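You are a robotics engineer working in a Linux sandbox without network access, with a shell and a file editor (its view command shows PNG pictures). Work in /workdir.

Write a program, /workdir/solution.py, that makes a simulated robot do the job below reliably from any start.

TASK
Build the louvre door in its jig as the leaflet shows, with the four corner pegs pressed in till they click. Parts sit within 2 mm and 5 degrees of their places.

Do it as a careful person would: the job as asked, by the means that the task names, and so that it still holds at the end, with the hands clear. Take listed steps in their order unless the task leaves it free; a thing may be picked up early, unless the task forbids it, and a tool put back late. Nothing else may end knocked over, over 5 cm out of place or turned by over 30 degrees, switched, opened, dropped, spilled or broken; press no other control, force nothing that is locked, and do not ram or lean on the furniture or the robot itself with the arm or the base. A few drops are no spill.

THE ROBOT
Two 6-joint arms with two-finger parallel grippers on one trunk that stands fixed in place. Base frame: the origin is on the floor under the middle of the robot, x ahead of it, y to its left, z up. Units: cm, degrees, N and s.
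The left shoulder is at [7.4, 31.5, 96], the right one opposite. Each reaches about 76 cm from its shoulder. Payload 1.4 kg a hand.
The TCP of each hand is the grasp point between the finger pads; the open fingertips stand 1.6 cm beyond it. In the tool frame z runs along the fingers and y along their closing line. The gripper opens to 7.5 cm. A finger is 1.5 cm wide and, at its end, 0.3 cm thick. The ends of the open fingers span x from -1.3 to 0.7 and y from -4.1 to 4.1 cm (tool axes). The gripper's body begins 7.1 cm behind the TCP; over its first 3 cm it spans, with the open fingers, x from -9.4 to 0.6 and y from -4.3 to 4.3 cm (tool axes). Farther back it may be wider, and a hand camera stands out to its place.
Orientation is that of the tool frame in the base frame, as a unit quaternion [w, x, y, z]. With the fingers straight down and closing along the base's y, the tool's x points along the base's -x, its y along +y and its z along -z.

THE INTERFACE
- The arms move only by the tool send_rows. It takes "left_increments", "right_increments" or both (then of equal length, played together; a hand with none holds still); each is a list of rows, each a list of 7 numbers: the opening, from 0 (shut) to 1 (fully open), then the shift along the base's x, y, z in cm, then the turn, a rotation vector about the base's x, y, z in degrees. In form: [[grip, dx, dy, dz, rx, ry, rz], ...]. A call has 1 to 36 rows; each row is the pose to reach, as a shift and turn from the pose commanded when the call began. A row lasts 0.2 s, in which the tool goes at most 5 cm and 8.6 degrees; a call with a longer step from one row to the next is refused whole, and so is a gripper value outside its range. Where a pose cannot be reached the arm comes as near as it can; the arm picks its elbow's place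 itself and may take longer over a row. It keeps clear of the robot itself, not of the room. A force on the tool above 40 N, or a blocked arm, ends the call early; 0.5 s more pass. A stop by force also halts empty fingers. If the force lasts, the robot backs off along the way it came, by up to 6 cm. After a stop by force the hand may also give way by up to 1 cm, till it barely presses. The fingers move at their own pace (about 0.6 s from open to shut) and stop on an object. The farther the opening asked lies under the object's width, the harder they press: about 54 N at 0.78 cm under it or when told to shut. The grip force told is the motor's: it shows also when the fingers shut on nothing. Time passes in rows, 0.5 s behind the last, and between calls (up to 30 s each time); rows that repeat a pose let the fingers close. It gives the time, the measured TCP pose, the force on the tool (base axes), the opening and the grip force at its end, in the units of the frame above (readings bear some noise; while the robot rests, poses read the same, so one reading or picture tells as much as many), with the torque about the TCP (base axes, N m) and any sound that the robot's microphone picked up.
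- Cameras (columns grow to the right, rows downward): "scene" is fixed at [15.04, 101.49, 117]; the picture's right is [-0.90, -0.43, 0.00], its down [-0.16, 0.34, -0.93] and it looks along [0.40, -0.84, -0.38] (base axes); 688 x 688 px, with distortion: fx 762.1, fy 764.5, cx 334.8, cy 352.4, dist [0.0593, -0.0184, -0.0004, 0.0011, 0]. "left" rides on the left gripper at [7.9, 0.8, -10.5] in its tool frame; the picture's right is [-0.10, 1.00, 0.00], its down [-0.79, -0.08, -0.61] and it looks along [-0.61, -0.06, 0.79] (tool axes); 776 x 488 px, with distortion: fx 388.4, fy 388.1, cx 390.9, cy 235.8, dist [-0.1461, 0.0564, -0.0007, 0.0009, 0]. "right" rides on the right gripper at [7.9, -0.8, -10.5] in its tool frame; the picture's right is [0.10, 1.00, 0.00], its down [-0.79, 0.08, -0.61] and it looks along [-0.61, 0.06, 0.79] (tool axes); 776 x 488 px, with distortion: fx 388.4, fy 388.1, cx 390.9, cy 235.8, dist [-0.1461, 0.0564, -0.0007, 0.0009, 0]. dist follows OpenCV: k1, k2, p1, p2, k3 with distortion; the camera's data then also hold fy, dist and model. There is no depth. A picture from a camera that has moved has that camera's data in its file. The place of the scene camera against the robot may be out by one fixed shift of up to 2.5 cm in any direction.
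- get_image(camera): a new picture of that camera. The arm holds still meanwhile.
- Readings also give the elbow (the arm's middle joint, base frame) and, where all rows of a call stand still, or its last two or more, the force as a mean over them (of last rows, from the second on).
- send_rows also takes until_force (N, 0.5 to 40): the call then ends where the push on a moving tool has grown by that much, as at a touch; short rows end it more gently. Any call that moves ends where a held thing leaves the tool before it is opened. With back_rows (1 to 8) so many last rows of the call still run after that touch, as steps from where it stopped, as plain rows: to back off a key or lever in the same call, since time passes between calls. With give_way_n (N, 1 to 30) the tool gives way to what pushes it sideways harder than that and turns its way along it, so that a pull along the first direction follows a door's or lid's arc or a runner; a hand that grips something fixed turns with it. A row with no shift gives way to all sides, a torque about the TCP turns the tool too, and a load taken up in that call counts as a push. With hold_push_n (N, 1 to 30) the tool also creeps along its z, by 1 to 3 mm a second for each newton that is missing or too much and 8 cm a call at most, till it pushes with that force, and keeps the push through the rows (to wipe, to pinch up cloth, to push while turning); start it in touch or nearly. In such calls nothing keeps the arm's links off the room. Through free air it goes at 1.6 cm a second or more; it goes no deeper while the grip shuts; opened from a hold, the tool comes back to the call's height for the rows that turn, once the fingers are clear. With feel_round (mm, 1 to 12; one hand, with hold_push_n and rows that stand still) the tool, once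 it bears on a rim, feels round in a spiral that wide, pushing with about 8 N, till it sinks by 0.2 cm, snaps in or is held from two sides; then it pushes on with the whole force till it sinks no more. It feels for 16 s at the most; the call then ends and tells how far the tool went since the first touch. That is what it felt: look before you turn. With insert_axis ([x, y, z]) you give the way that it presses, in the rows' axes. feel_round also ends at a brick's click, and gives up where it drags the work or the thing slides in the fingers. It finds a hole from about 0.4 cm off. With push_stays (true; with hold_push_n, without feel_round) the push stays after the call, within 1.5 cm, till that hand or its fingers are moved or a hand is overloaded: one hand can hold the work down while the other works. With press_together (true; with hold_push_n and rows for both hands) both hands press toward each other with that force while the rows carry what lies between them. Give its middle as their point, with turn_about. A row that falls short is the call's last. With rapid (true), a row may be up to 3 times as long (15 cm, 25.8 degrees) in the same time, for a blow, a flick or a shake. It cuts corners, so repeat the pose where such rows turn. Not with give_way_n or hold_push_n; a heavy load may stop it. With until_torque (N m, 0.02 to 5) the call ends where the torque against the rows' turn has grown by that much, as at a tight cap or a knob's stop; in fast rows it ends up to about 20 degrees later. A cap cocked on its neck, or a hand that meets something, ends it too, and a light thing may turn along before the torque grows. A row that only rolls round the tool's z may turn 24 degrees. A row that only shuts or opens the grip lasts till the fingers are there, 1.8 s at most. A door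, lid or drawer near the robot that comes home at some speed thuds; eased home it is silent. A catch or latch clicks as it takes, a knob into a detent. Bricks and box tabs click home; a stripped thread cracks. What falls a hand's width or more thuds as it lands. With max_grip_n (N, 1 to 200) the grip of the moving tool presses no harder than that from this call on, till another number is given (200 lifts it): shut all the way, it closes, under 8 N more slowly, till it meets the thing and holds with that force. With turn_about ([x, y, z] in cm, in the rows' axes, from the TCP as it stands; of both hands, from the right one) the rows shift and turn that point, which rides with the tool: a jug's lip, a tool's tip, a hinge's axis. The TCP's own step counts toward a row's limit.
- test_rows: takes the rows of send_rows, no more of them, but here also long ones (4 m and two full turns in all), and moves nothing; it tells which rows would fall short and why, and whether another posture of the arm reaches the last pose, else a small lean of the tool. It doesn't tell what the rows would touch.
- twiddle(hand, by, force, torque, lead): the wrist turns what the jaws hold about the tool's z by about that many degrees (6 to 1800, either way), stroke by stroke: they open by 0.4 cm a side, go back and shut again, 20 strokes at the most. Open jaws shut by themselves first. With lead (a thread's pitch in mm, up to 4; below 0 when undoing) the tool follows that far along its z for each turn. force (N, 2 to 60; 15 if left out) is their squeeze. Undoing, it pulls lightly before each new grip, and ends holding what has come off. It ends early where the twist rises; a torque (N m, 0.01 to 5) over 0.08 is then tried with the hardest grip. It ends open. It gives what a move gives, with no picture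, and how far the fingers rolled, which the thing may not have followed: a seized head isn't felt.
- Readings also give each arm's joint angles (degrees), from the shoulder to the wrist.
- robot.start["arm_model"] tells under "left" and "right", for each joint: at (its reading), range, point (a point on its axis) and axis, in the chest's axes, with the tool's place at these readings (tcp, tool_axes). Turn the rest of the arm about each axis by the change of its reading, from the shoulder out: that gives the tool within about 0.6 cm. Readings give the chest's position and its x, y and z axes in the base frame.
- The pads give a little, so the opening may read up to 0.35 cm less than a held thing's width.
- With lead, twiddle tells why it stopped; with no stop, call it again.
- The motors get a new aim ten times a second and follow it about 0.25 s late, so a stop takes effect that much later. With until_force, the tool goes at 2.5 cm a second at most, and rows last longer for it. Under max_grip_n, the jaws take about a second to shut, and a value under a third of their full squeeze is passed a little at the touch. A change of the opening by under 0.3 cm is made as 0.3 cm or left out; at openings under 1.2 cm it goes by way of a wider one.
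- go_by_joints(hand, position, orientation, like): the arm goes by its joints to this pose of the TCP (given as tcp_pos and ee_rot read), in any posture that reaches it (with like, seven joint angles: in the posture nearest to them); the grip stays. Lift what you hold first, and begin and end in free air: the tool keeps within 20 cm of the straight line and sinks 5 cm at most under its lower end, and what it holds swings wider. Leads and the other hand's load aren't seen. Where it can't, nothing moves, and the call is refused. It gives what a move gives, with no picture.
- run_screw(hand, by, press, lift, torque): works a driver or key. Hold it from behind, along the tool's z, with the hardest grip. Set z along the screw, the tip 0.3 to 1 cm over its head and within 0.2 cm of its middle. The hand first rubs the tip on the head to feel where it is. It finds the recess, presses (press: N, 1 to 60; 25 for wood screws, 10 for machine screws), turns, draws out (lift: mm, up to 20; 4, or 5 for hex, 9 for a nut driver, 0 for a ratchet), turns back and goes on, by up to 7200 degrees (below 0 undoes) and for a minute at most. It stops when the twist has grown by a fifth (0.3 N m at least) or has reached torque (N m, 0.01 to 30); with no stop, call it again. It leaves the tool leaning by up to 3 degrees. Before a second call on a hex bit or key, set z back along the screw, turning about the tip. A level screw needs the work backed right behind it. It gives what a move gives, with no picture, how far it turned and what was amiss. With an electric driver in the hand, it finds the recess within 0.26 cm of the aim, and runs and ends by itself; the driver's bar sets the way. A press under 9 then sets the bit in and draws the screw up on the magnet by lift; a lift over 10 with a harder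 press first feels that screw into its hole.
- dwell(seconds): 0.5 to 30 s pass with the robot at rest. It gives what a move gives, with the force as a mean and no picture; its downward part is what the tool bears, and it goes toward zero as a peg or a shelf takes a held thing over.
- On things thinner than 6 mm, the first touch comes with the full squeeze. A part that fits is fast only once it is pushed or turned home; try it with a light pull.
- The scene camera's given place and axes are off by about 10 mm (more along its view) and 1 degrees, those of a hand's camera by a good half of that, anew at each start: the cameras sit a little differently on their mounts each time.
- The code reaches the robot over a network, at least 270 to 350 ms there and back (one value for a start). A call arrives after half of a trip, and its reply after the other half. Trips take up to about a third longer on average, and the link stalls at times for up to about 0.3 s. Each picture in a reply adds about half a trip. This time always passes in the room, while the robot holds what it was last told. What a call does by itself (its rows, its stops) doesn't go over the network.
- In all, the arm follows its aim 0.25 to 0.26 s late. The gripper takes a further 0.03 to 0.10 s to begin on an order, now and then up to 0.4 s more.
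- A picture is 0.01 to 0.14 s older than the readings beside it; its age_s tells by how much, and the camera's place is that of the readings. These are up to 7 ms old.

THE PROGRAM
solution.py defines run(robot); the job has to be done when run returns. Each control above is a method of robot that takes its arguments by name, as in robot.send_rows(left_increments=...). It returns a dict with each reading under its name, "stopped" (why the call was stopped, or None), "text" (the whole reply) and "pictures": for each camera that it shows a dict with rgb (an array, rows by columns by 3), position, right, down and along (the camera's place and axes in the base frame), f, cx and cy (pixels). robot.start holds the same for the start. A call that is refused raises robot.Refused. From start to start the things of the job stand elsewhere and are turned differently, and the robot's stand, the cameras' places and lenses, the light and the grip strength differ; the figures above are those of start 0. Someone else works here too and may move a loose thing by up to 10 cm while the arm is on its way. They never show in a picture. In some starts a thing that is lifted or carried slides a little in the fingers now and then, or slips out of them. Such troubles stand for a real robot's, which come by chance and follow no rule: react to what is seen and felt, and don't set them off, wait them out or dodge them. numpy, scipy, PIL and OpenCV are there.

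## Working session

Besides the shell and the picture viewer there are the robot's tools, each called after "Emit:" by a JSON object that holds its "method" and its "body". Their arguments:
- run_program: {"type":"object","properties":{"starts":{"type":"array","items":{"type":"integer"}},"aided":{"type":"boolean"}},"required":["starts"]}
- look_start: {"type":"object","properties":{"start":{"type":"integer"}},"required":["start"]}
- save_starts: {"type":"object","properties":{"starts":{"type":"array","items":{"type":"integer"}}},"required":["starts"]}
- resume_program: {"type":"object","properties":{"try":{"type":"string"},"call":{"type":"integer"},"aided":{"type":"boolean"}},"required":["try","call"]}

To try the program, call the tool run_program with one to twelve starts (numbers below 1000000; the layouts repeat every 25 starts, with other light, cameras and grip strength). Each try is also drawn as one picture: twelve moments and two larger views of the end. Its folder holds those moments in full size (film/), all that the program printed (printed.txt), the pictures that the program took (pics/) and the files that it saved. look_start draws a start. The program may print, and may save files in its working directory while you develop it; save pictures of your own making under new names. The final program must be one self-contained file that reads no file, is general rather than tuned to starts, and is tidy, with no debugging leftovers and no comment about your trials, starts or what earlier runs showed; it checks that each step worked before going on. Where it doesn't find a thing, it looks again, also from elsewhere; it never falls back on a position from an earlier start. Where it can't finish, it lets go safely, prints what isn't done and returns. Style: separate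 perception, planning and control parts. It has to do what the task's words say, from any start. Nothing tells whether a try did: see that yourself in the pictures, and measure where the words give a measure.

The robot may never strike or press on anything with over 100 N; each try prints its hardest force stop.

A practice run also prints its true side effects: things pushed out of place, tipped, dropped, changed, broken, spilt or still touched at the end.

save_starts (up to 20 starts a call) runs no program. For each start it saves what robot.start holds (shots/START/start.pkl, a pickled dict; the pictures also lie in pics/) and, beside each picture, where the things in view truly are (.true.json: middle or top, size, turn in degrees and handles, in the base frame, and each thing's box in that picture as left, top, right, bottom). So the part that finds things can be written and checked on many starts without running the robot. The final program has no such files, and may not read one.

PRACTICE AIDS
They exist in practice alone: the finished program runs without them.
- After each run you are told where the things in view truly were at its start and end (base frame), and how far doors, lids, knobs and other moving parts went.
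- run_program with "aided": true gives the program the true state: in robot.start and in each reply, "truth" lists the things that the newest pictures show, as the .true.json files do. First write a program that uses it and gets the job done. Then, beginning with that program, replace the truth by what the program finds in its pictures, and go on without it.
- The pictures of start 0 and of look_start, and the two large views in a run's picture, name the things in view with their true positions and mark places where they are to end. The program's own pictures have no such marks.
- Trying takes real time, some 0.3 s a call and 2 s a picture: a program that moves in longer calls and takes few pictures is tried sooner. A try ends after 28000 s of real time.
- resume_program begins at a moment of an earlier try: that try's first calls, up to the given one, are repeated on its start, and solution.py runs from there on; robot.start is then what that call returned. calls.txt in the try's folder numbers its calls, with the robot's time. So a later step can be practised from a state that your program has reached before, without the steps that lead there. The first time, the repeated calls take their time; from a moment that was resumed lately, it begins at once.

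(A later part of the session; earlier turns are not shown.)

```bash
cd /workdir; wc -l src/*.py; cat dev/t91.py; grep -n "plan_to_bench" -A45 src/f_planning.py | head -120
```

```text
   144 src/a_geometry.py
   211 src/b_shapes.py
   143 src/c_arm.py
   285 src/d_perception.py
   229 src/e_parts.py
   287 src/e_scene.py
   487 src/f_planning.py
   207 src/h_control.py
   195 src/i_scout.py
   289 src/j_handler.py
   179 src/k_job.py
  2656 total
from t34 import *
r,s=60,279
j=job_of(r,s,53); lib.refresh(j); sc=j.scene; V=[load_view((r,s),k) for k in range(13,21)]
P=max((p for p in sc.lying_pegs(V) if sc.on_brink(p)),key=lambda p:p.merit); sc.add(P); t=time.time(); p=plan_to_bench(sc,P); print(P.pose[:3,3],show(p),time.time()-t, p and (sc.jig@p.target)[:3,3],(P.pose@inverse(p.held))[:3,:3])
j=job_of(r,s,468); lib.refresh(j); sc=j.scene; V=[load_view((r,s),k) for k in range(113,123)]
for sc.leaflet_side in (29,24):
    C=sorted(sc.lying_pegs(V),key=lambda p:-p.merit)[:3]
    for P in C: print(P.pose[:3,3],round(P.share,2),round(P.merit))
    sc.parts.append(C[0]); print(show(plan_next(sc,sc.seats[7]))); sc.parts.pop()
307:def plan_to_bench(scene, peg):
308-    """The best way to lay a peg on the bench beside the tray, clear of the other pegs; or None."""
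309-    places = [level(tray.pose @ shift(x, -6), BENCH + PegShape.RADIUS) @ turn(z=yaw)
310-              for tray in scene.known(TRAY) for x in (-7, -3.5, 0, 3.5) for yaw in (60, 90, 120)]
311-    places = [place for place in places if scene.loose().distance(place[None, :3, 3])[0] > 3.5]
312-    return best_plan(scene, peg, [inverse(scene.jig) @ place @ same for place in places for same in ROUND]) if places else None
313-
314-
315-def resting_places(kind):
316-    """Where a part can be laid down on the jig's panel for a new grip."""
317-    if kind is PEG:
318-        return [shift(x, y, PANEL + PegShape.RADIUS) @ turn(z=yaw)
319-                for x in (-6, -2, 2, 6) for y in (-3.5, 0, 3.5) for yaw in range(0, 180, 30)]
320-    if kind in (RAIL, LEFT_STILE, RIGHT_STILE):
321-        return [shift(x, y, PANEL + kind.size[2]) @ end
322-                for x in (0, 1.5, -1.5) for y in (0, 3.5, -3.5) for end in END_FOR_END[:3 - len(kind.symmetries)]]
323-    return []
324-
325-
326-def ways_on(scene, seat):
327-    """The poses in which a part for this seat can be laid down, and the cost of the way on from each of them."""
328-    kind, others = seat.kind, scene.known(seat.kind)
329-    obstacles, ways = scene.obstacles(*others), []
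330-    for place in resting_places(kind):
331-        resting = Part(kind, scene.jig @ place, None)
332-        if obstacles.distance(apply(shift(z=0.5) @ resting.pose, kind.corners)).min() > 0.35 \
333-                and (plan := plan_to_seat(scene, resting, seat, others)):
334-            ways += [(place @ same, plan.cost + 1.2) for same in kind.symmetries]
335-    return zip(*ways) if ways else ((), ())
336-
337-
338-def plan_next(scene, seat):
339-    """The next move for this seat; a part that lies on the jig comes first, since it is in the way."""
340-    parts = scene.known(seat.kind)
341-    return plan_move(scene, seat, [part for part in parts if scene.over_jig(part.pose)]) or plan_move(scene, seat, parts)
342-
343-
344-def plan_move(scene, seat, parts):
345-    """The cheapest move that brings one of these parts to this seat, or on its way there."""
346-    for pushed_aside in ((), parts) if seat.kind is PEG else ((),):
347-        plans = [plan for part in parts if (plan := plan_to_seat(scene, part, seat, pushed_aside))]
348-        if parts and min((plan.cost for plan in plans), default=np.inf) > (6 if seat.kind is PEG else 2):
349-            targets, onward = ways_on(scene, seat)
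350-            plans += [plan for part in parts if targets and (plan := best_plan(scene, part, targets, onward, None, pushed_aside))]
351-        if seat.kind is not PEG and min((plan.cost for plan in plans), default=np.inf) > 9:
352-            plans += [plan for part in parts[:3] for plan in plans_by_hand_over(scene, part, seat)]
```

```bash
cd /workdir; cat src/f_planning.py
```

```text
# ======================================================================================
# Planning: clearances, routes, viewpoints
# ======================================================================================

HOVER, DRAW_BACK = 4.5, 10.0
FINGERTIPS = shift(z=FINGER_TIP)
UNDER_CHEST = CHEST + CHEST.moved(shift(z=-4.5))


def pointing(yaw=0.0, pitch=0.0, roll=0.0):
    """Fingers down with the camera on the -x side; a positive pitch lowers the camera's side."""
    return turn(z=yaw) @ turn(x=roll) @ turn(y=180 - pitch)


@functools.cache
def gripper_cloud(opening):
    """Balls that cover the gripper, its camera and the wrist: x, y, z and radius, in the tool frame."""
    balls = []
    along, rear, thick = np.array(FINGER_SECTIONS)[::-1].T
    for z in (1.6, 1.1, 0.6, 0.0, -0.6, -1.2, -2, -3, -4, -5, -6.1):
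        back, out = np.interp(z, along, rear), np.interp(z, along, thick)
        balls += [(x, side * (opening / 2 + y), z, 0.05 * (FINGER_TIP - z))
                  for x in np.linspace(back, FINGER_FRONT, 4) for y in (0, out) for side in BOTH]
    balls += [(x, y, z, 0.7) for x in (0.4, -3, -6, -9.2) for y in (-4.2, 0, 4.2) for z in (-7.2, -10)]
    balls += [(-4.4, 0, -13, 3.6), (-4.4, 0, -17, 5.5), (1, 0, -12, 1.0), (4.5, 0, -11.5, 1.2), (8.3, 0, -11, 2.1)]
    return np.array(balls)


def gripper_blocks(opening):
    """Boxes that cover the gripper, its camera and the wrist, in the tool frame."""
    blocks = Blocks.box((-9.6, -4.8, -22), (1, 4.8, -6.1)) + Blocks.box((0, -2, -13.5), (10.5, 2, -9))
    along, rear, thick = np.array(FINGER_SECTIONS)[::-1].T
    for side, z in itertools.product(BOTH, np.arange(-6.1, 1, 1.1)):
        blocks += Blocks.box((np.interp(z, along, rear), side * opening / 2, z),
                             (FINGER_FRONT, side * (opening / 2 + np.interp(z, along, thick)), z + 1.1))
    return blocks


def clearance(tool, opening, obstacles, load=None):
    """The least gap between the obstacles and the gripper, or the points that it carries."""
    balls = gripper_cloud(round(opening, 1))
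    if load is not None:
        balls = np.vstack([balls, np.c_[load, np.zeros(len(load))]])
    return (obstacles.near(tool[:3, 3], 26).distance(apply(tool, balls[:, :3])) - balls[:, 3]).min()


def working_gap(scene, hand, tool, opening, obstacles):
    """The clearance at a pose that is come to from above; the robot keeps off its chest by what its motors read."""
    gap = clearance(tool, opening, obstacles)
    if gap > 0 and clearance(tool, opening, UNDER_CHEST) < 4:
        return min(gap, clearance(scene.calibration.as_read(hand, tool), opening, UNDER_CHEST) - 0.8)
    return gap


def joint_path(hand, stations, step=3.5, swing=6.0):
    """Tool poses, one to a row, that pass through these joint angles."""
    path = []
    for start, end in zip(stations, stations[1:]):
        probes = [forward(hand, joints) for joints in np.linspace(start, end, 7)]
        moves = np.array([to_twist(inverse(a) @ b) for a, b in zip(probes, probes[1:])])
        rows = 6 * max(np.linalg.norm(moves[:, :3], axis=1).max() / step,
                       np.linalg.norm(moves[:, 3:], axis=1).max() / swing)
        path += [forward(hand, joints) for joints in np.linspace(start, end, int(rows) + 2)[1:]]
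    return path


def routes(hand, start, end):
    """Ways from one pose to another, from the shortest to the widest."""
    def raised(tool, height, inward):
        joints = backward(hand, shift(z=height) @ tool)
        joints += np.array([0, -1, 1, 0, 0, 0]) * (inward + max(0, 28 - joints[2]) / 2)
        return np.clip(joints, JOINT_LOW + 2, JOINT_HIGH - 2)

    first, last = backward(hand, start), backward(hand, end)
    yield joint_path(hand, [first, last])
    for height, inward in ((2, 0), (4, 0), (7, 0), (5, 6), (10, 0), (10, 10), (14, 20)):
        yield joint_path(hand, [first, raised(start, height, inward), raised(end, height, inward), last])


def viewpoints(target, distance, yaw, pitch=0.0, roll=0.0):
    """Tool poses whose camera sees the target above the fingertips, from the wanted one outward."""
    options = sorted(itertools.product(range(0, -181, -15), BOTH, range(-30, 51, 5), (1, 0.85, 0.7, 1.2)),
                     key=lambda o: (o[0] / 35) ** 2 + ((o[2] - pitch) / 15) ** 2 + ((o[3] - 1) / 0.2) ** 2)
    for aside, side, dip, share in options:
        eye_line = shift(*(share * distance * rot(y=-22) @ (0, 0, -1) - (7.9, 0, -10.5)))
        yield pose(target) @ pointing(yaw + side * aside, dip, roll) @ eye_line


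# ======================================================================================
# Planning: how to take a part so that it can be put where it is wanted
# ======================================================================================

@dataclasses.dataclass
class Plan:
    cost: float
    hand: str
    part: Part
    held: np.ndarray        # the part's pose in the tool frame
    width: float
    opening: float
    roll: float             # of the fingers against the part, as they meet it
    target: np.ndarray = None  # the part's pose in the jig's frame; none if it is to be handed over
    seat: Seat = None       # none if the part is only to be laid down
    has_slid: bool = False

    @property
    def points(self):
        return apply(self.held, np.vstack([self.part.kind.corners, self.part.kind.shape.points[::3]]))


def rest_frames(part):
    """Frames in the part whose z points up and whose y crosses it, each with the half width and the half height."""
    length, width, depth = part.kind.size
    if part.kind is not PEG:
        quarter = max(range(4), key=lambda k: (part.pose @ turn(x=90 * k))[2, 2] + 0.3 * (k == 0))
        return [(part.pose @ turn(x=90 * quarter) @ end, *((depth, width) if quarter % 2 else (width, depth)))
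                for end in END_FOR_END]
    if abs(part.pose[2, 0]) > 0.7:
        return [(pose(part.pose[:3, 3], rot(z=yaw)), width, length) for yaw in range(0, 360, 15)]
    lying = part.pose @ turn(x=np.degrees(np.arctan2(-part.pose[2, 1], part.pose[2, 2])))
    return [(lying @ turn(z=yaw), length if yaw % 180 else width, depth) for yaw in range(0, 360, 90)]


def grip_choices(kind, width, height, for_seat):
    """The pitches, the slants (roll and yaw) and the shifts along the part with which it may be met.

    A slat or a peg may be met at a slant; it turns square to the fingers as they shut.
    A lying peg is stood up by taking it with the hand leaning one way, and leaning the hand the other way.
    """
    pitches, square = range(-40, 41, 5), [(0, 0)]
    if kind is not PEG:
        rolls = (0, 10, -10, 16, -16, 20, -20, 27, -27, 33, -33) if width < 0.4 else (0,)
        if kind is SLAT and width > 0.4:
            return () if for_seat else pitches, [(0, 0), (6, 0), (-6, 0)], (0, -1.5, -3, -6, -9, 1.2, 3.5)
        if kind is STRIP:  # keep off the blocks that it rests on, or the fingers would take the whole tray
            return pitches, square, (0, -1.5, -3, -4.5)
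        return pitches, [(roll, 0) for roll in rolls], (0, -1.5, -3, -4.5, 1.2)
    if height > 1:
        return pitches, square, (0,)
    if for_seat:
        return (37, 41, 45) if width < 1 else (), square, (0.45,)
    if width > 1:
        return (*range(-30, 43, 6), 45, 48), [(0, 0), (0, 12), (0, -12)], (0,)
    return pitches, list(itertools.product((0, 12, -12), (0, 25, -25))), (0, 0.8, -0.8)


def grips(part, seat):
    """Ways to take the part from above, for this seat or for none.

    Each entry is one pose of the part in the shut fingers, with its width and the ways to come by it: cost, tool pose, roll.
    """
    kind, for_seat = part.kind, seat is not None
    for frame, width, height in rest_frames(part):
        pitches, slants, changes = grip_choices(kind, width, height, for_seat)
        lowest = max(height - (seat or kind).grip_depth, 0.03 - height)
        ground = frame[2, 3] - height - (width * abs(frame[2, 1]) if kind is STRIP else 0)
        pivot = frame @ shift(z=0 if kind is PEG else (lowest + height) / 2)
        swings = np.array([pivot @ turn(z=yaw) @ turn(x=roll) @ inverse(pivot) for roll, yaw in slants])
        tips = np.array([(x, y * (width + 0.7), FINGER_TIP, 1) for x in (FINGER_FRONT, FINGER_REAR) for y in BOTH])
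        lifts = (0, 0.2, 0.4) if kind is PEG and not for_seat and 0.15 < abs(part.pose[2, 0]) <= 0.7 else (0,)
        for pitch, change, lift in itertools.product(pitches, changes, lifts):
            corner = max(FINGER_FRONT * np.sin(np.radians(pitch)), FINGER_REAR * np.sin(np.radians(pitch)))
            ahead = 0.85 * np.sin(np.radians(pitch)) if kind is PEG and width > 1 else -kind.grip_offset
            square = frame @ shift(ahead - change, 0, lowest + corner + lift) @ pointing(0, pitch) @ inverse(FINGERTIPS)
            tools = swings @ square
            tools[:, 2, 3] += np.maximum(0, ground + 0.03 - (tools[:, 2] @ tips.T).min(1))
            cost = ((pitch + 5) / 20) ** 2 + (change / min(1.5, kind.size[0] / 2.5)) ** 2 + 12 * lift
            if kind is PEG and width > 1:  # taken by its ends, a peg that leans on something tips up
                cost += 1 + (part.pose[2, 0] / 0.09) ** 2
            if kind is PEG and for_seat and height < 1:
                cost = (45 - pitch) / 8
            yield inverse(square) @ part.pose, 2 * width, cost + np.abs(slants) @ (1 / 4, 1 / 6), tools, np.array(slants)[:, 0]


def loosening(part, tool, roll):
    """The moves that free a slat from its slots while fingers that meet it with this roll hold it lightly.

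    Twisted by more than its play, it would take the rack along: it is levered out about its other end, which holds the rack down.
    """
    if part.way_out[2] < 0.95 or abs(roll) < 12:
        return np.array([shift(*1.6 * part.way_out)])
    end = -np.sign((inverse(level(part.pose)) @ tool @ FINGERTIPS)[0, 3])
    corner = level(part.pose) @ shift(8.5 * end, 0, -1.3)
    return np.array([corner @ shift(z=-sink) @ turn(y=end * angle) for angle, sink in ((5, 0.2), (14, 0.25))]) @ inverse(corner)


def reach_costs(calibration, hand, tools):
    """The cost of working near the joints' limits at these poses and just above them."""
    room = np.minimum(calibration.room(hand, tools), calibration.room(hand, shift(z=3) @ tools))
    stretch = np.linalg.norm(tools[..., :3, 3] - arm_base(hand), axis=-1) / 300
    return np.where((room > 3) & (tools[..., 2, 2] < -0.5), (np.maximum(14 - room, 0) / 5) ** 2 + stretch, np.inf)


def gap_cost(gap):
    return np.inf if gap < 0.02 else 8 * max(0, 0.45 - gap)


def picks(scene, part, hand, seat, obstacles):
    """For each pose of the part in the shut fingers, the best way to come by it; the plans have no target yet."""
    for hold, width, costs, tools, rolls in grips(part, seat):
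        costs, best = costs + reach_costs(scene.calibration, hand, tools), None
        for failed in scene.failed_grips:
            costs += 4 * np.exp(-np.square((tools - failed) / (0.35, 0.35, 0.35, 3)).sum((1, 2)))
        for k in np.argsort(costs):
            if costs[k] >= (best.cost if best else np.inf):
                break
            if part.kind is SLAT and scene.calibration.room(hand, loosening(part, tools[k], rolls[k])[-1] @ tools[k]) < 1:
                continue
            gaps = [(working_gap(scene, hand, tools[k], width + 2 * margin, obstacles), margin) for margin in (0.7, 0.5, 0.3)]
            gap, margin = max(gaps, key=lambda entry: min(entry[0] + 0.1, entry[1]))
            if (cost := costs[k] + gap_cost(gap)) < (best.cost if best else np.inf):
                best = Plan(cost, hand, part, inverse(tools[k]) @ part.pose, width, width + 2 * margin, rolls[k])
        if best:
            yield best, hold


def best_delivery(scene, hand, options, targets, extras, seat, obstacles, limit=np.inf):
    """The best of these ways to take a part, with the best of these poses in the jig's frame to bring it to; or None."""
    if not options:
        return None
    best, places = None, np.array(targets)[None] @ inverse(np.array([hold for _, hold in options]))[:, None]
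    total = reach_costs(scene.calibration, hand, scene.jig @ places) / (2 if seat else 1)
    total += np.array([plan.cost for plan, _ in options])[:, None] + extras
    for k, t in np.transpose(np.unravel_index(np.argsort(total, None)[:3000], total.shape)):
        plan = options[k][0]
        if total[k, t] >= limit:
            break
        gap = working_gap(scene, hand, scene.jig @ places[k, t], plan.width + 0.6, obstacles)
        cost = total[k, t] + gap_cost(gap + 0.8 * (plan.part.kind is SLAT))
        if seat and cost < limit:
            cost += reach_costs(scene.calibration, hand, scene.jig @ seat.stations(places[k, t])[:2]).max()
        if cost < limit:
            best, limit = dataclasses.replace(plan, cost=cost, target=targets[t], seat=seat), cost
    return best


def best_plan(scene, part, targets, extras=0, seat=None, without=()):
    """The best way to move a part to one of these poses in the jig's frame with one grip, or None."""
    obstacles, best = scene.obstacles(part, *without), None
    for hand in HANDS:
        options = list(picks(scene, part, hand, seat, obstacles))
        best = best_delivery(scene, hand, options, targets, extras, seat, obstacles, best.cost if best else np.inf) or best
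    return best


def plan_to_seat(scene, part, seat, without=()):
    """The camera comes very low when a lying peg is taken for its seat; only over the jig is that known to be safe.

    A strip that leans on its dowels can be held by a corner only.
    """
    risk = 12 * (part.kind is PEG and not scene.over_jig(part.pose))
    risk += 10 * (part.kind is STRIP and tilt(part.pose) > 20)
    return best_plan(scene, part, seat.poses, risk, seat, without)


def meeting_costs(calibration, hand, tools):
    """The cost of meeting the other hand at these poses, from straight behind them and with the wrist on its own side."""
    room = np.minimum(calibration.room(hand, tools), calibration.room(hand, tools @ shift(z=-DRAW_BACK)))
    wrists = tools[:, :3, 3] - tools[:, :3, :3] @ WRIST_TO_TCP
    fine = (room > 6) & (wrists[:, 1] * SIDE[hand] > 7) & (wrists[:, 0] > 24) & (wrists[:, 2] > 92)
    return np.where(fine, (np.maximum(25 - room, 0) / 12) ** 2 + (1 + tools[:, 2, 2]) / 2, np.inf)


def plan_hand_over(scene, load, seat):
    """The other hand's plan to take a held part over in the air and bring it to this seat, or None."""
    kind, taker, giver = load.part.kind, OTHER[load.hand], gripper_blocks(load.width + 1.6)
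    places = np.tile(np.eye(4), (12000, 1, 1))
    places[:, :3, :3] = Rotation.random(len(places), random_state=0).as_matrix()
    places[:, :3, 3] = RANDOM.uniform((32, -5, 94), (44, 5, 100), (len(places), 3))
    giving = meeting_costs(scene.calibration, load.hand, places @ inverse(load.held))
    places, giving, options = places[giving < np.inf], giving[giving < np.inf], []
    for (grip, width, costs, _, _), same in itertools.product(grips(Part(kind, np.eye(4), None), seat), kind.symmetries[::2]):
        hold = grip @ same
        gap = min(clearance(load.held @ inverse(hold) @ shift(z=-back), width + 1.8, giver) for back in (0, 2, HOVER))
        if costs[0] < 5 and gap > 0.5 and len(places):
            total = costs[0] + giving + meeting_costs(scene.calibration, taker, places @ inverse(hold)) + max(0, 1.5 - gap)
            options.append((Plan(total.min(), taker, Part(kind, places[total.argmin()], None), hold, width, width + 1.8, 0), hold))
    return best_delivery(scene, taker, options, seat.poses, 0, seat, scene.obstacles(load.part))


def plans_by_hand_over(scene, part, seat):
    """Ways to take a part so that the other hand can take it over."""
    for hand in HANDS:
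        options = sorted(picks(scene, part, hand, None, scene.obstacles(part)), key=lambda option: option[0].cost)
        for plan, hold in options[:12:4]:
            if onward := plan_hand_over(scene, dataclasses.replace(plan, held=hold), seat):
                yield dataclasses.replace(plan, cost=plan.cost + onward.cost + 3)
                break


def spare_place(scene, load):
    """A handy place to put a part down: the first slot of the rack that is free and in reach, or where the first stile lay."""
    kind, (first, (place, *_)) = load.part.kind, next(iter(scene.vacated.items()))
    floor = level(place, place[2, 3] - first.size[2] + kind.underside)
    slots = [[slot] for slot in scene.vacated.get(SLAT, ()) if kind is SLAT and abs(slot[2, 2]) > 0.95
             and scene.loose().distance(slot[None, :3, 3])[0] > 0.8]
    for choices in slots + [[floor @ shift(x) @ turn(z=yaw) for x in (-5, 0, 5) for yaw in (0, 15, -15)]]:
        places = np.array([choice @ same for choice in choices for same in kind.symmetries])
        costs = reach_costs(scene.calibration, load.hand, places @ inverse(load.held))
        if costs.min() < np.inf:
            break
    return places[costs.argmin()]


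def plan_to_bench(scene, peg):
    """The best way to lay a peg on the bench beside the tray, clear of the other pegs; or None."""
    places = [level(tray.pose @ shift(x, -6), BENCH + PegShape.RADIUS) @ turn(z=yaw)
              for tray in scene.known(TRAY) for x in (-7, -3.5, 0, 3.5) for yaw in (60, 90, 120)]
    places = [place for place in places if scene.loose().distance(place[None, :3, 3])[0] > 3.5]
    return best_plan(scene, peg, [inverse(scene.jig) @ place @ same for place in places for same in ROUND]) if places else None


def resting_places(kind):
    """Where a part can be laid down on the jig's panel for a new grip."""
    if kind is PEG:
        return [shift(x, y, PANEL + PegShape.RADIUS) @ turn(z=yaw)
                for x in (-6, -2, 2, 6) for y in (-3.5, 0, 3.5) for yaw in range(0, 180, 30)]
    if kind in (RAIL, LEFT_STILE, RIGHT_STILE):
        return [shift(x, y, PANEL + kind.size[2]) @ end
                for x in (0, 1.5, -1.5) for y in (0, 3.5, -3.5) for end in END_FOR_END[:3 - len(kind.symmetries)]]
    return []


def ways_on(scene, seat):
    """The poses in which a part for this seat can be laid down, and the cost of the way on from each of them."""
    kind, others = seat.kind, scene.known(seat.kind)
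    obstacles, ways = scene.obstacles(*others), []
    for place in resting_places(kind):
        resting = Part(kind, scene.jig @ place, None)
        if obstacles.distance(apply(shift(z=0.5) @ resting.pose, kind.corners)).min() > 0.35 \
                and (plan := plan_to_seat(scene, resting, seat, others)):
            ways += [(place @ same, plan.cost + 1.2) for same in kind.symmetries]
    return zip(*ways) if ways else ((), ())


def plan_next(scene, seat):
    """The next move for this seat; a part that lies on the jig comes first, since it is in the way."""
    parts = scene.known(seat.kind)
    return plan_move(scene, seat, [part for part in parts if scene.over_jig(part.pose)]) or plan_move(scene, seat, parts)


def plan_move(scene, seat, parts):
    """The cheapest move that brings one of these parts to this seat, or on its way there."""
    for pushed_aside in ((), parts) if seat.kind is PEG else ((),):
        plans = [plan for part in parts if (plan := plan_to_seat(scene, part, seat, pushed_aside))]
        if parts and min((plan.cost for plan in plans), default=np.inf) > (6 if seat.kind is PEG else 2):
            targets, onward = ways_on(scene, seat)
            plans += [plan for part in parts if targets and (plan := best_plan(scene, part, targets, onward, None, pushed_aside))]
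        if seat.kind is not PEG and min((plan.cost for plan in plans), default=np.inf) > 9:
            plans += [plan for part in parts[:3] for plan in plans_by_hand_over(scene, part, seat)]
        if plans:
            return min(plans, key=lambda plan: plan.cost)
    return None


def centred(kind, held):
    """A part's pose in the tool frame once the fingers have shut on it."""
    across = max(held[:3, :3].T, key=lambda axis: abs(axis[1]))
    if kind is PEG and abs(held[1, 0]) < 0.7:
        across = np.cross(held[:3, 0], np.cross((0, 1, 0), held[:3, 0]))
    swing = Rotation.align_vectors([(0, 1, 0)], [across * np.sign(across[1])])[0].as_matrix()
    square = shift(z=1) @ pose(matrix=swing) @ shift(z=-1) @ held
    return shift(y=-square[1, 3]) @ square


# ======================================================================================
# Planning: pressing and sliding parts, and shifting and turning the jig
# ======================================================================================

CORNER_WIDTH = 1.19
JIG_CORNERS = [shift(x * end, y * side, 0.2) @ turn(z=yaw)
               for x, y, yaw in ((15.19, 9.3, 90), (12.3, 12.19, 0)) for end in BOTH for side in BOTH]


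def plan_press(scene, point):
    """The best hand and tool pose whose shut fingertips bear on this point; point and pose are in the jig's frame."""
    options = list(itertools.product(range(0, 360, 15), range(0, 46, 5)))
    tools = np.array([shift(*point) @ pointing(yaw, pitch) @ inverse(FINGERTIPS) for yaw, pitch in options])
    costs = [((np.array(options)[:, 1] - 5) / 12) ** 2 + reach_costs(scene.calibration, hand, scene.jig @ tools)
             + reach_costs(scene.calibration, hand, shift(z=-4) @ scene.jig @ tools) for hand in HANDS]
    obstacles = scene.obstacles()
    for h, k in np.transpose(np.unravel_index(np.argsort(costs, None), np.shape(costs))):
        if costs[h][k] < np.inf and working_gap(scene, HANDS[h], shift(z=2) @ scene.jig @ tools[k], 0, obstacles) > 1.2:
            return HANDS[h], tools[k]
    raise Trouble("the place to press on is out of reach")


def way_clear(scene, part):
    """The shortest shift that gives the fingers room on both sides of a part; zero if there is no better place."""
    def room(way):
        passing = min(obstacles.distance(outline + share * way).min() for share in (0.3, 0.6, 1))
        return np.tanh(obstacles.distance(flanks + way).min() / 1.2) - 0.07 * np.linalg.norm(way) - 9 * (passing < -0.2)

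    obstacles, (frame, width, height) = scene.obstacles(part), rest_frames(part)[0]
    flanks, outline = (apply(frame, [(x, side * width, height - 0.3) for x in np.linspace(-length, length, 9) for side in BOTH])
                       for length in (5, part.kind.size[0]))
    return max((rot(z=angle) @ (distance, 0, 0) for distance in (0, 1.2, 2, 3, 5) for angle in range(0, 360, 30)), key=room)


def jig_handles(scene):
    """Where the jig can be held: frames in it whose y crosses the handle at the fingertips, and the handle's width."""
    stiles, rails, *_ = scene.steps
    handles = [(corner, CORNER_WIDTH) for corner in JIG_CORNERS[:4]]
    handles += [(seat.taken @ shift(x, 0, 0.2), 3.6) for seat in stiles if seat.taken is not None for x in (-7, 0)]
    handles += [(seat.taken @ shift(z=z), 3.6) for seat in rails if seat.taken is not None for z in (-0.3, 0.5)]
    return [(frame @ end, width) for frame, width in handles for end in END_FOR_END]


def working_place(scene, seat):
    """The nearest place for the jig at which the arms reach this seat, and it can't tip over the bench's edge."""
    (x, y), first_jig = scene.jig[:2, 3], scene.first_jig
    square = 90 * round(heading(scene.jig) / 90)
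    y = y if square else np.clip(y, first_jig[1, 3] - 1.2, first_jig[1, 3] + 1.2)
    mat = max([first_jig[0, 3]] + [tray.pose[0, 3] for tray in scene.known(TRAY)])
    nearest, farthest = max(36.7, mat - 14), min(39.8 + abs(y) / 3, 38 + 0.38 * abs(abs(y) - 9.7))
    if seat.kind in (SLAT, STRIP) or seat.kind is PEG and (scene.jig @ seat.pose)[0, 3] < x:
        nearest = max(nearest, mat - 9.5)
    if seat.kind in (SLAT, STRIP):
        nearest, farthest = max(nearest, 39.6 * (seat.kind is SLAT)), 44
    return shift(max(min(x, farthest), nearest), y, JIG_FLOOR) @ turn(z=square + np.clip(heading(scene.jig) - square, -4, 4))


def jig_miss(place, goal):
    corners = [(16 * end, 13 * side, 0) for end in BOTH for side in BOTH]
    return np.linalg.norm(apply(place, corners) - apply(goal, corners), axis=1).max()


def plan_haul(scene, goal, hands):
    """The stroke that brings the jig nearest to the goal: hand, tool pose in the jig's frame, opening, last tool pose; or None."""
    obstacles, strokes = scene.obstacles(), []
    for (frame, width), pitch, share in itertools.product(jig_handles(scene), (0, -15, 15, 30), (1, 0.55)):
        tool = frame @ shift(z=0.012 * abs(pitch)) @ pointing(0, pitch) @ inverse(FINGERTIPS)
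        start, end = scene.jig @ tool, between(scene.jig, goal, share) @ tool
        lever, way = np.cross((0, 0, 1), (start - scene.jig)[:3, 3]), (end - start)[:3, 3]
        slide = np.linalg.solve(np.eye(3) + np.outer(lever, lever) / 15 ** 2, way)
        yaw = np.degrees(lever @ slide / 15 ** 2)
        miss = jig_miss(shift(*slide) @ scene.jig @ turn(z=yaw), goal)
        strokes += [(miss + abs(pitch) / 40 - frame[2, 3] * (frame[2, 3] < 1.5) / 5
                     + reach_costs(scene.calibration, hand, np.array([start, end])).sum() / 3, hand, tool, width, end)
                    for hand in hands]
    for cost, hand, tool, width, end in sorted(strokes, key=lambda stroke: stroke[0]):
        for margin in (0.6, 0.25):
            if cost < np.inf and working_gap(scene, hand, scene.jig @ tool, width + 2 * margin, obstacles) > 0.05 \
                    and working_gap(scene, hand, end, width + 2 * margin, scene.fixtures) > 0.5:
                return hand, tool, width + 2 * margin, end
    return None


def carrying_grip(scene, hand, corner, way):
    """The cost and the tool's poses for holding this corner while the jig goes this way; it may swivel in the fingers."""
    paths, costs, obstacles = [], [], scene.fixtures + scene.loose()
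    for end, first, last in itertools.product(END_FOR_END, (-15, 0, 10, 20), (-15, 0, 10, 20, 30)):
        paths.append(way @ [corner @ end @ shift(z=0.012 * abs(pitch)) @ pointing(0, pitch) @ inverse(FINGERTIPS)
                            for pitch in np.linspace(first, last, len(way))])
        room = scene.calibration.room(hand, paths[-1]).min()
        costs.append((max(0, 18 - room) / 5) ** 2 + (abs(first) + abs(last - first)) / 15 if room > 3 else np.inf)
    for k in np.argsort(costs):
        if costs[k] < np.inf and all(working_gap(scene, hand, tool, CORNER_WIDTH + 1.2, obstacles) > 0.3 for tool in paths[k]):
            return costs[k], paths[k]
    return np.inf, None


def plan_turn(scene):
    """How both hands lift the jig by opposite corners and give it about a quarter turn toward the leaflet's view of it.

    Gives the poses of each hand's tool on the way, or None.
    """
    def free_round(place):
        return min(loose.distance(apply(place, JIG.points)).min(), 1.6)

    loose, best, least = scene.loose(), None, np.inf
    shares = np.r_[0, 0, 0, 0, np.linspace(0, 1, 22), 1, 1, 1, 1, 1]
    heights = np.r_[0, 1, 2.2, 3.6, 5 + 4 * np.sin(np.linspace(0, np.pi, 22)), 3.6, 2.5, 1.5, 0.5, 0]
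    squares = (90, -90) if abs(heading(scene.jig)) > 135 else (0,)
    for square, askew, x in itertools.product(squares, (0, 6, -6, 13, -13, 20, -20), (41, 40, 39)):
        end = max((shift(x, scene.first_jig[1, 3] + y, JIG_FLOOR) @ turn(z=square + askew)
                   for y in sorted(np.arange(-4, 4.1, 0.5), key=abs)), key=free_round)
        way = np.array([shift(z=height) @ between(scene.jig, end, share) for share, height in zip(shares, heights)])
        for corner in JIG_CORNERS:
            if (way @ corner - way)[:, 1, 3].min() > 2:
                costs, paths = zip(*(carrying_grip(scene, hand, half @ corner, way) for hand, half in zip(HANDS, END_FOR_END)))
                if (cost := sum(costs) + abs(askew) / 8 + 2 * (41 - x) + 10 * (1.6 - free_round(end))) < least:
                    best, least = dict(zip(HANDS, paths)), cost
                    LOG("   turn", square + askew, end[:2, 3], round(free_round(end), 1), corner[:2, 3], np.array(costs), [path[[0, -1], 2, 2] for path in paths])  # dev
    return best
```

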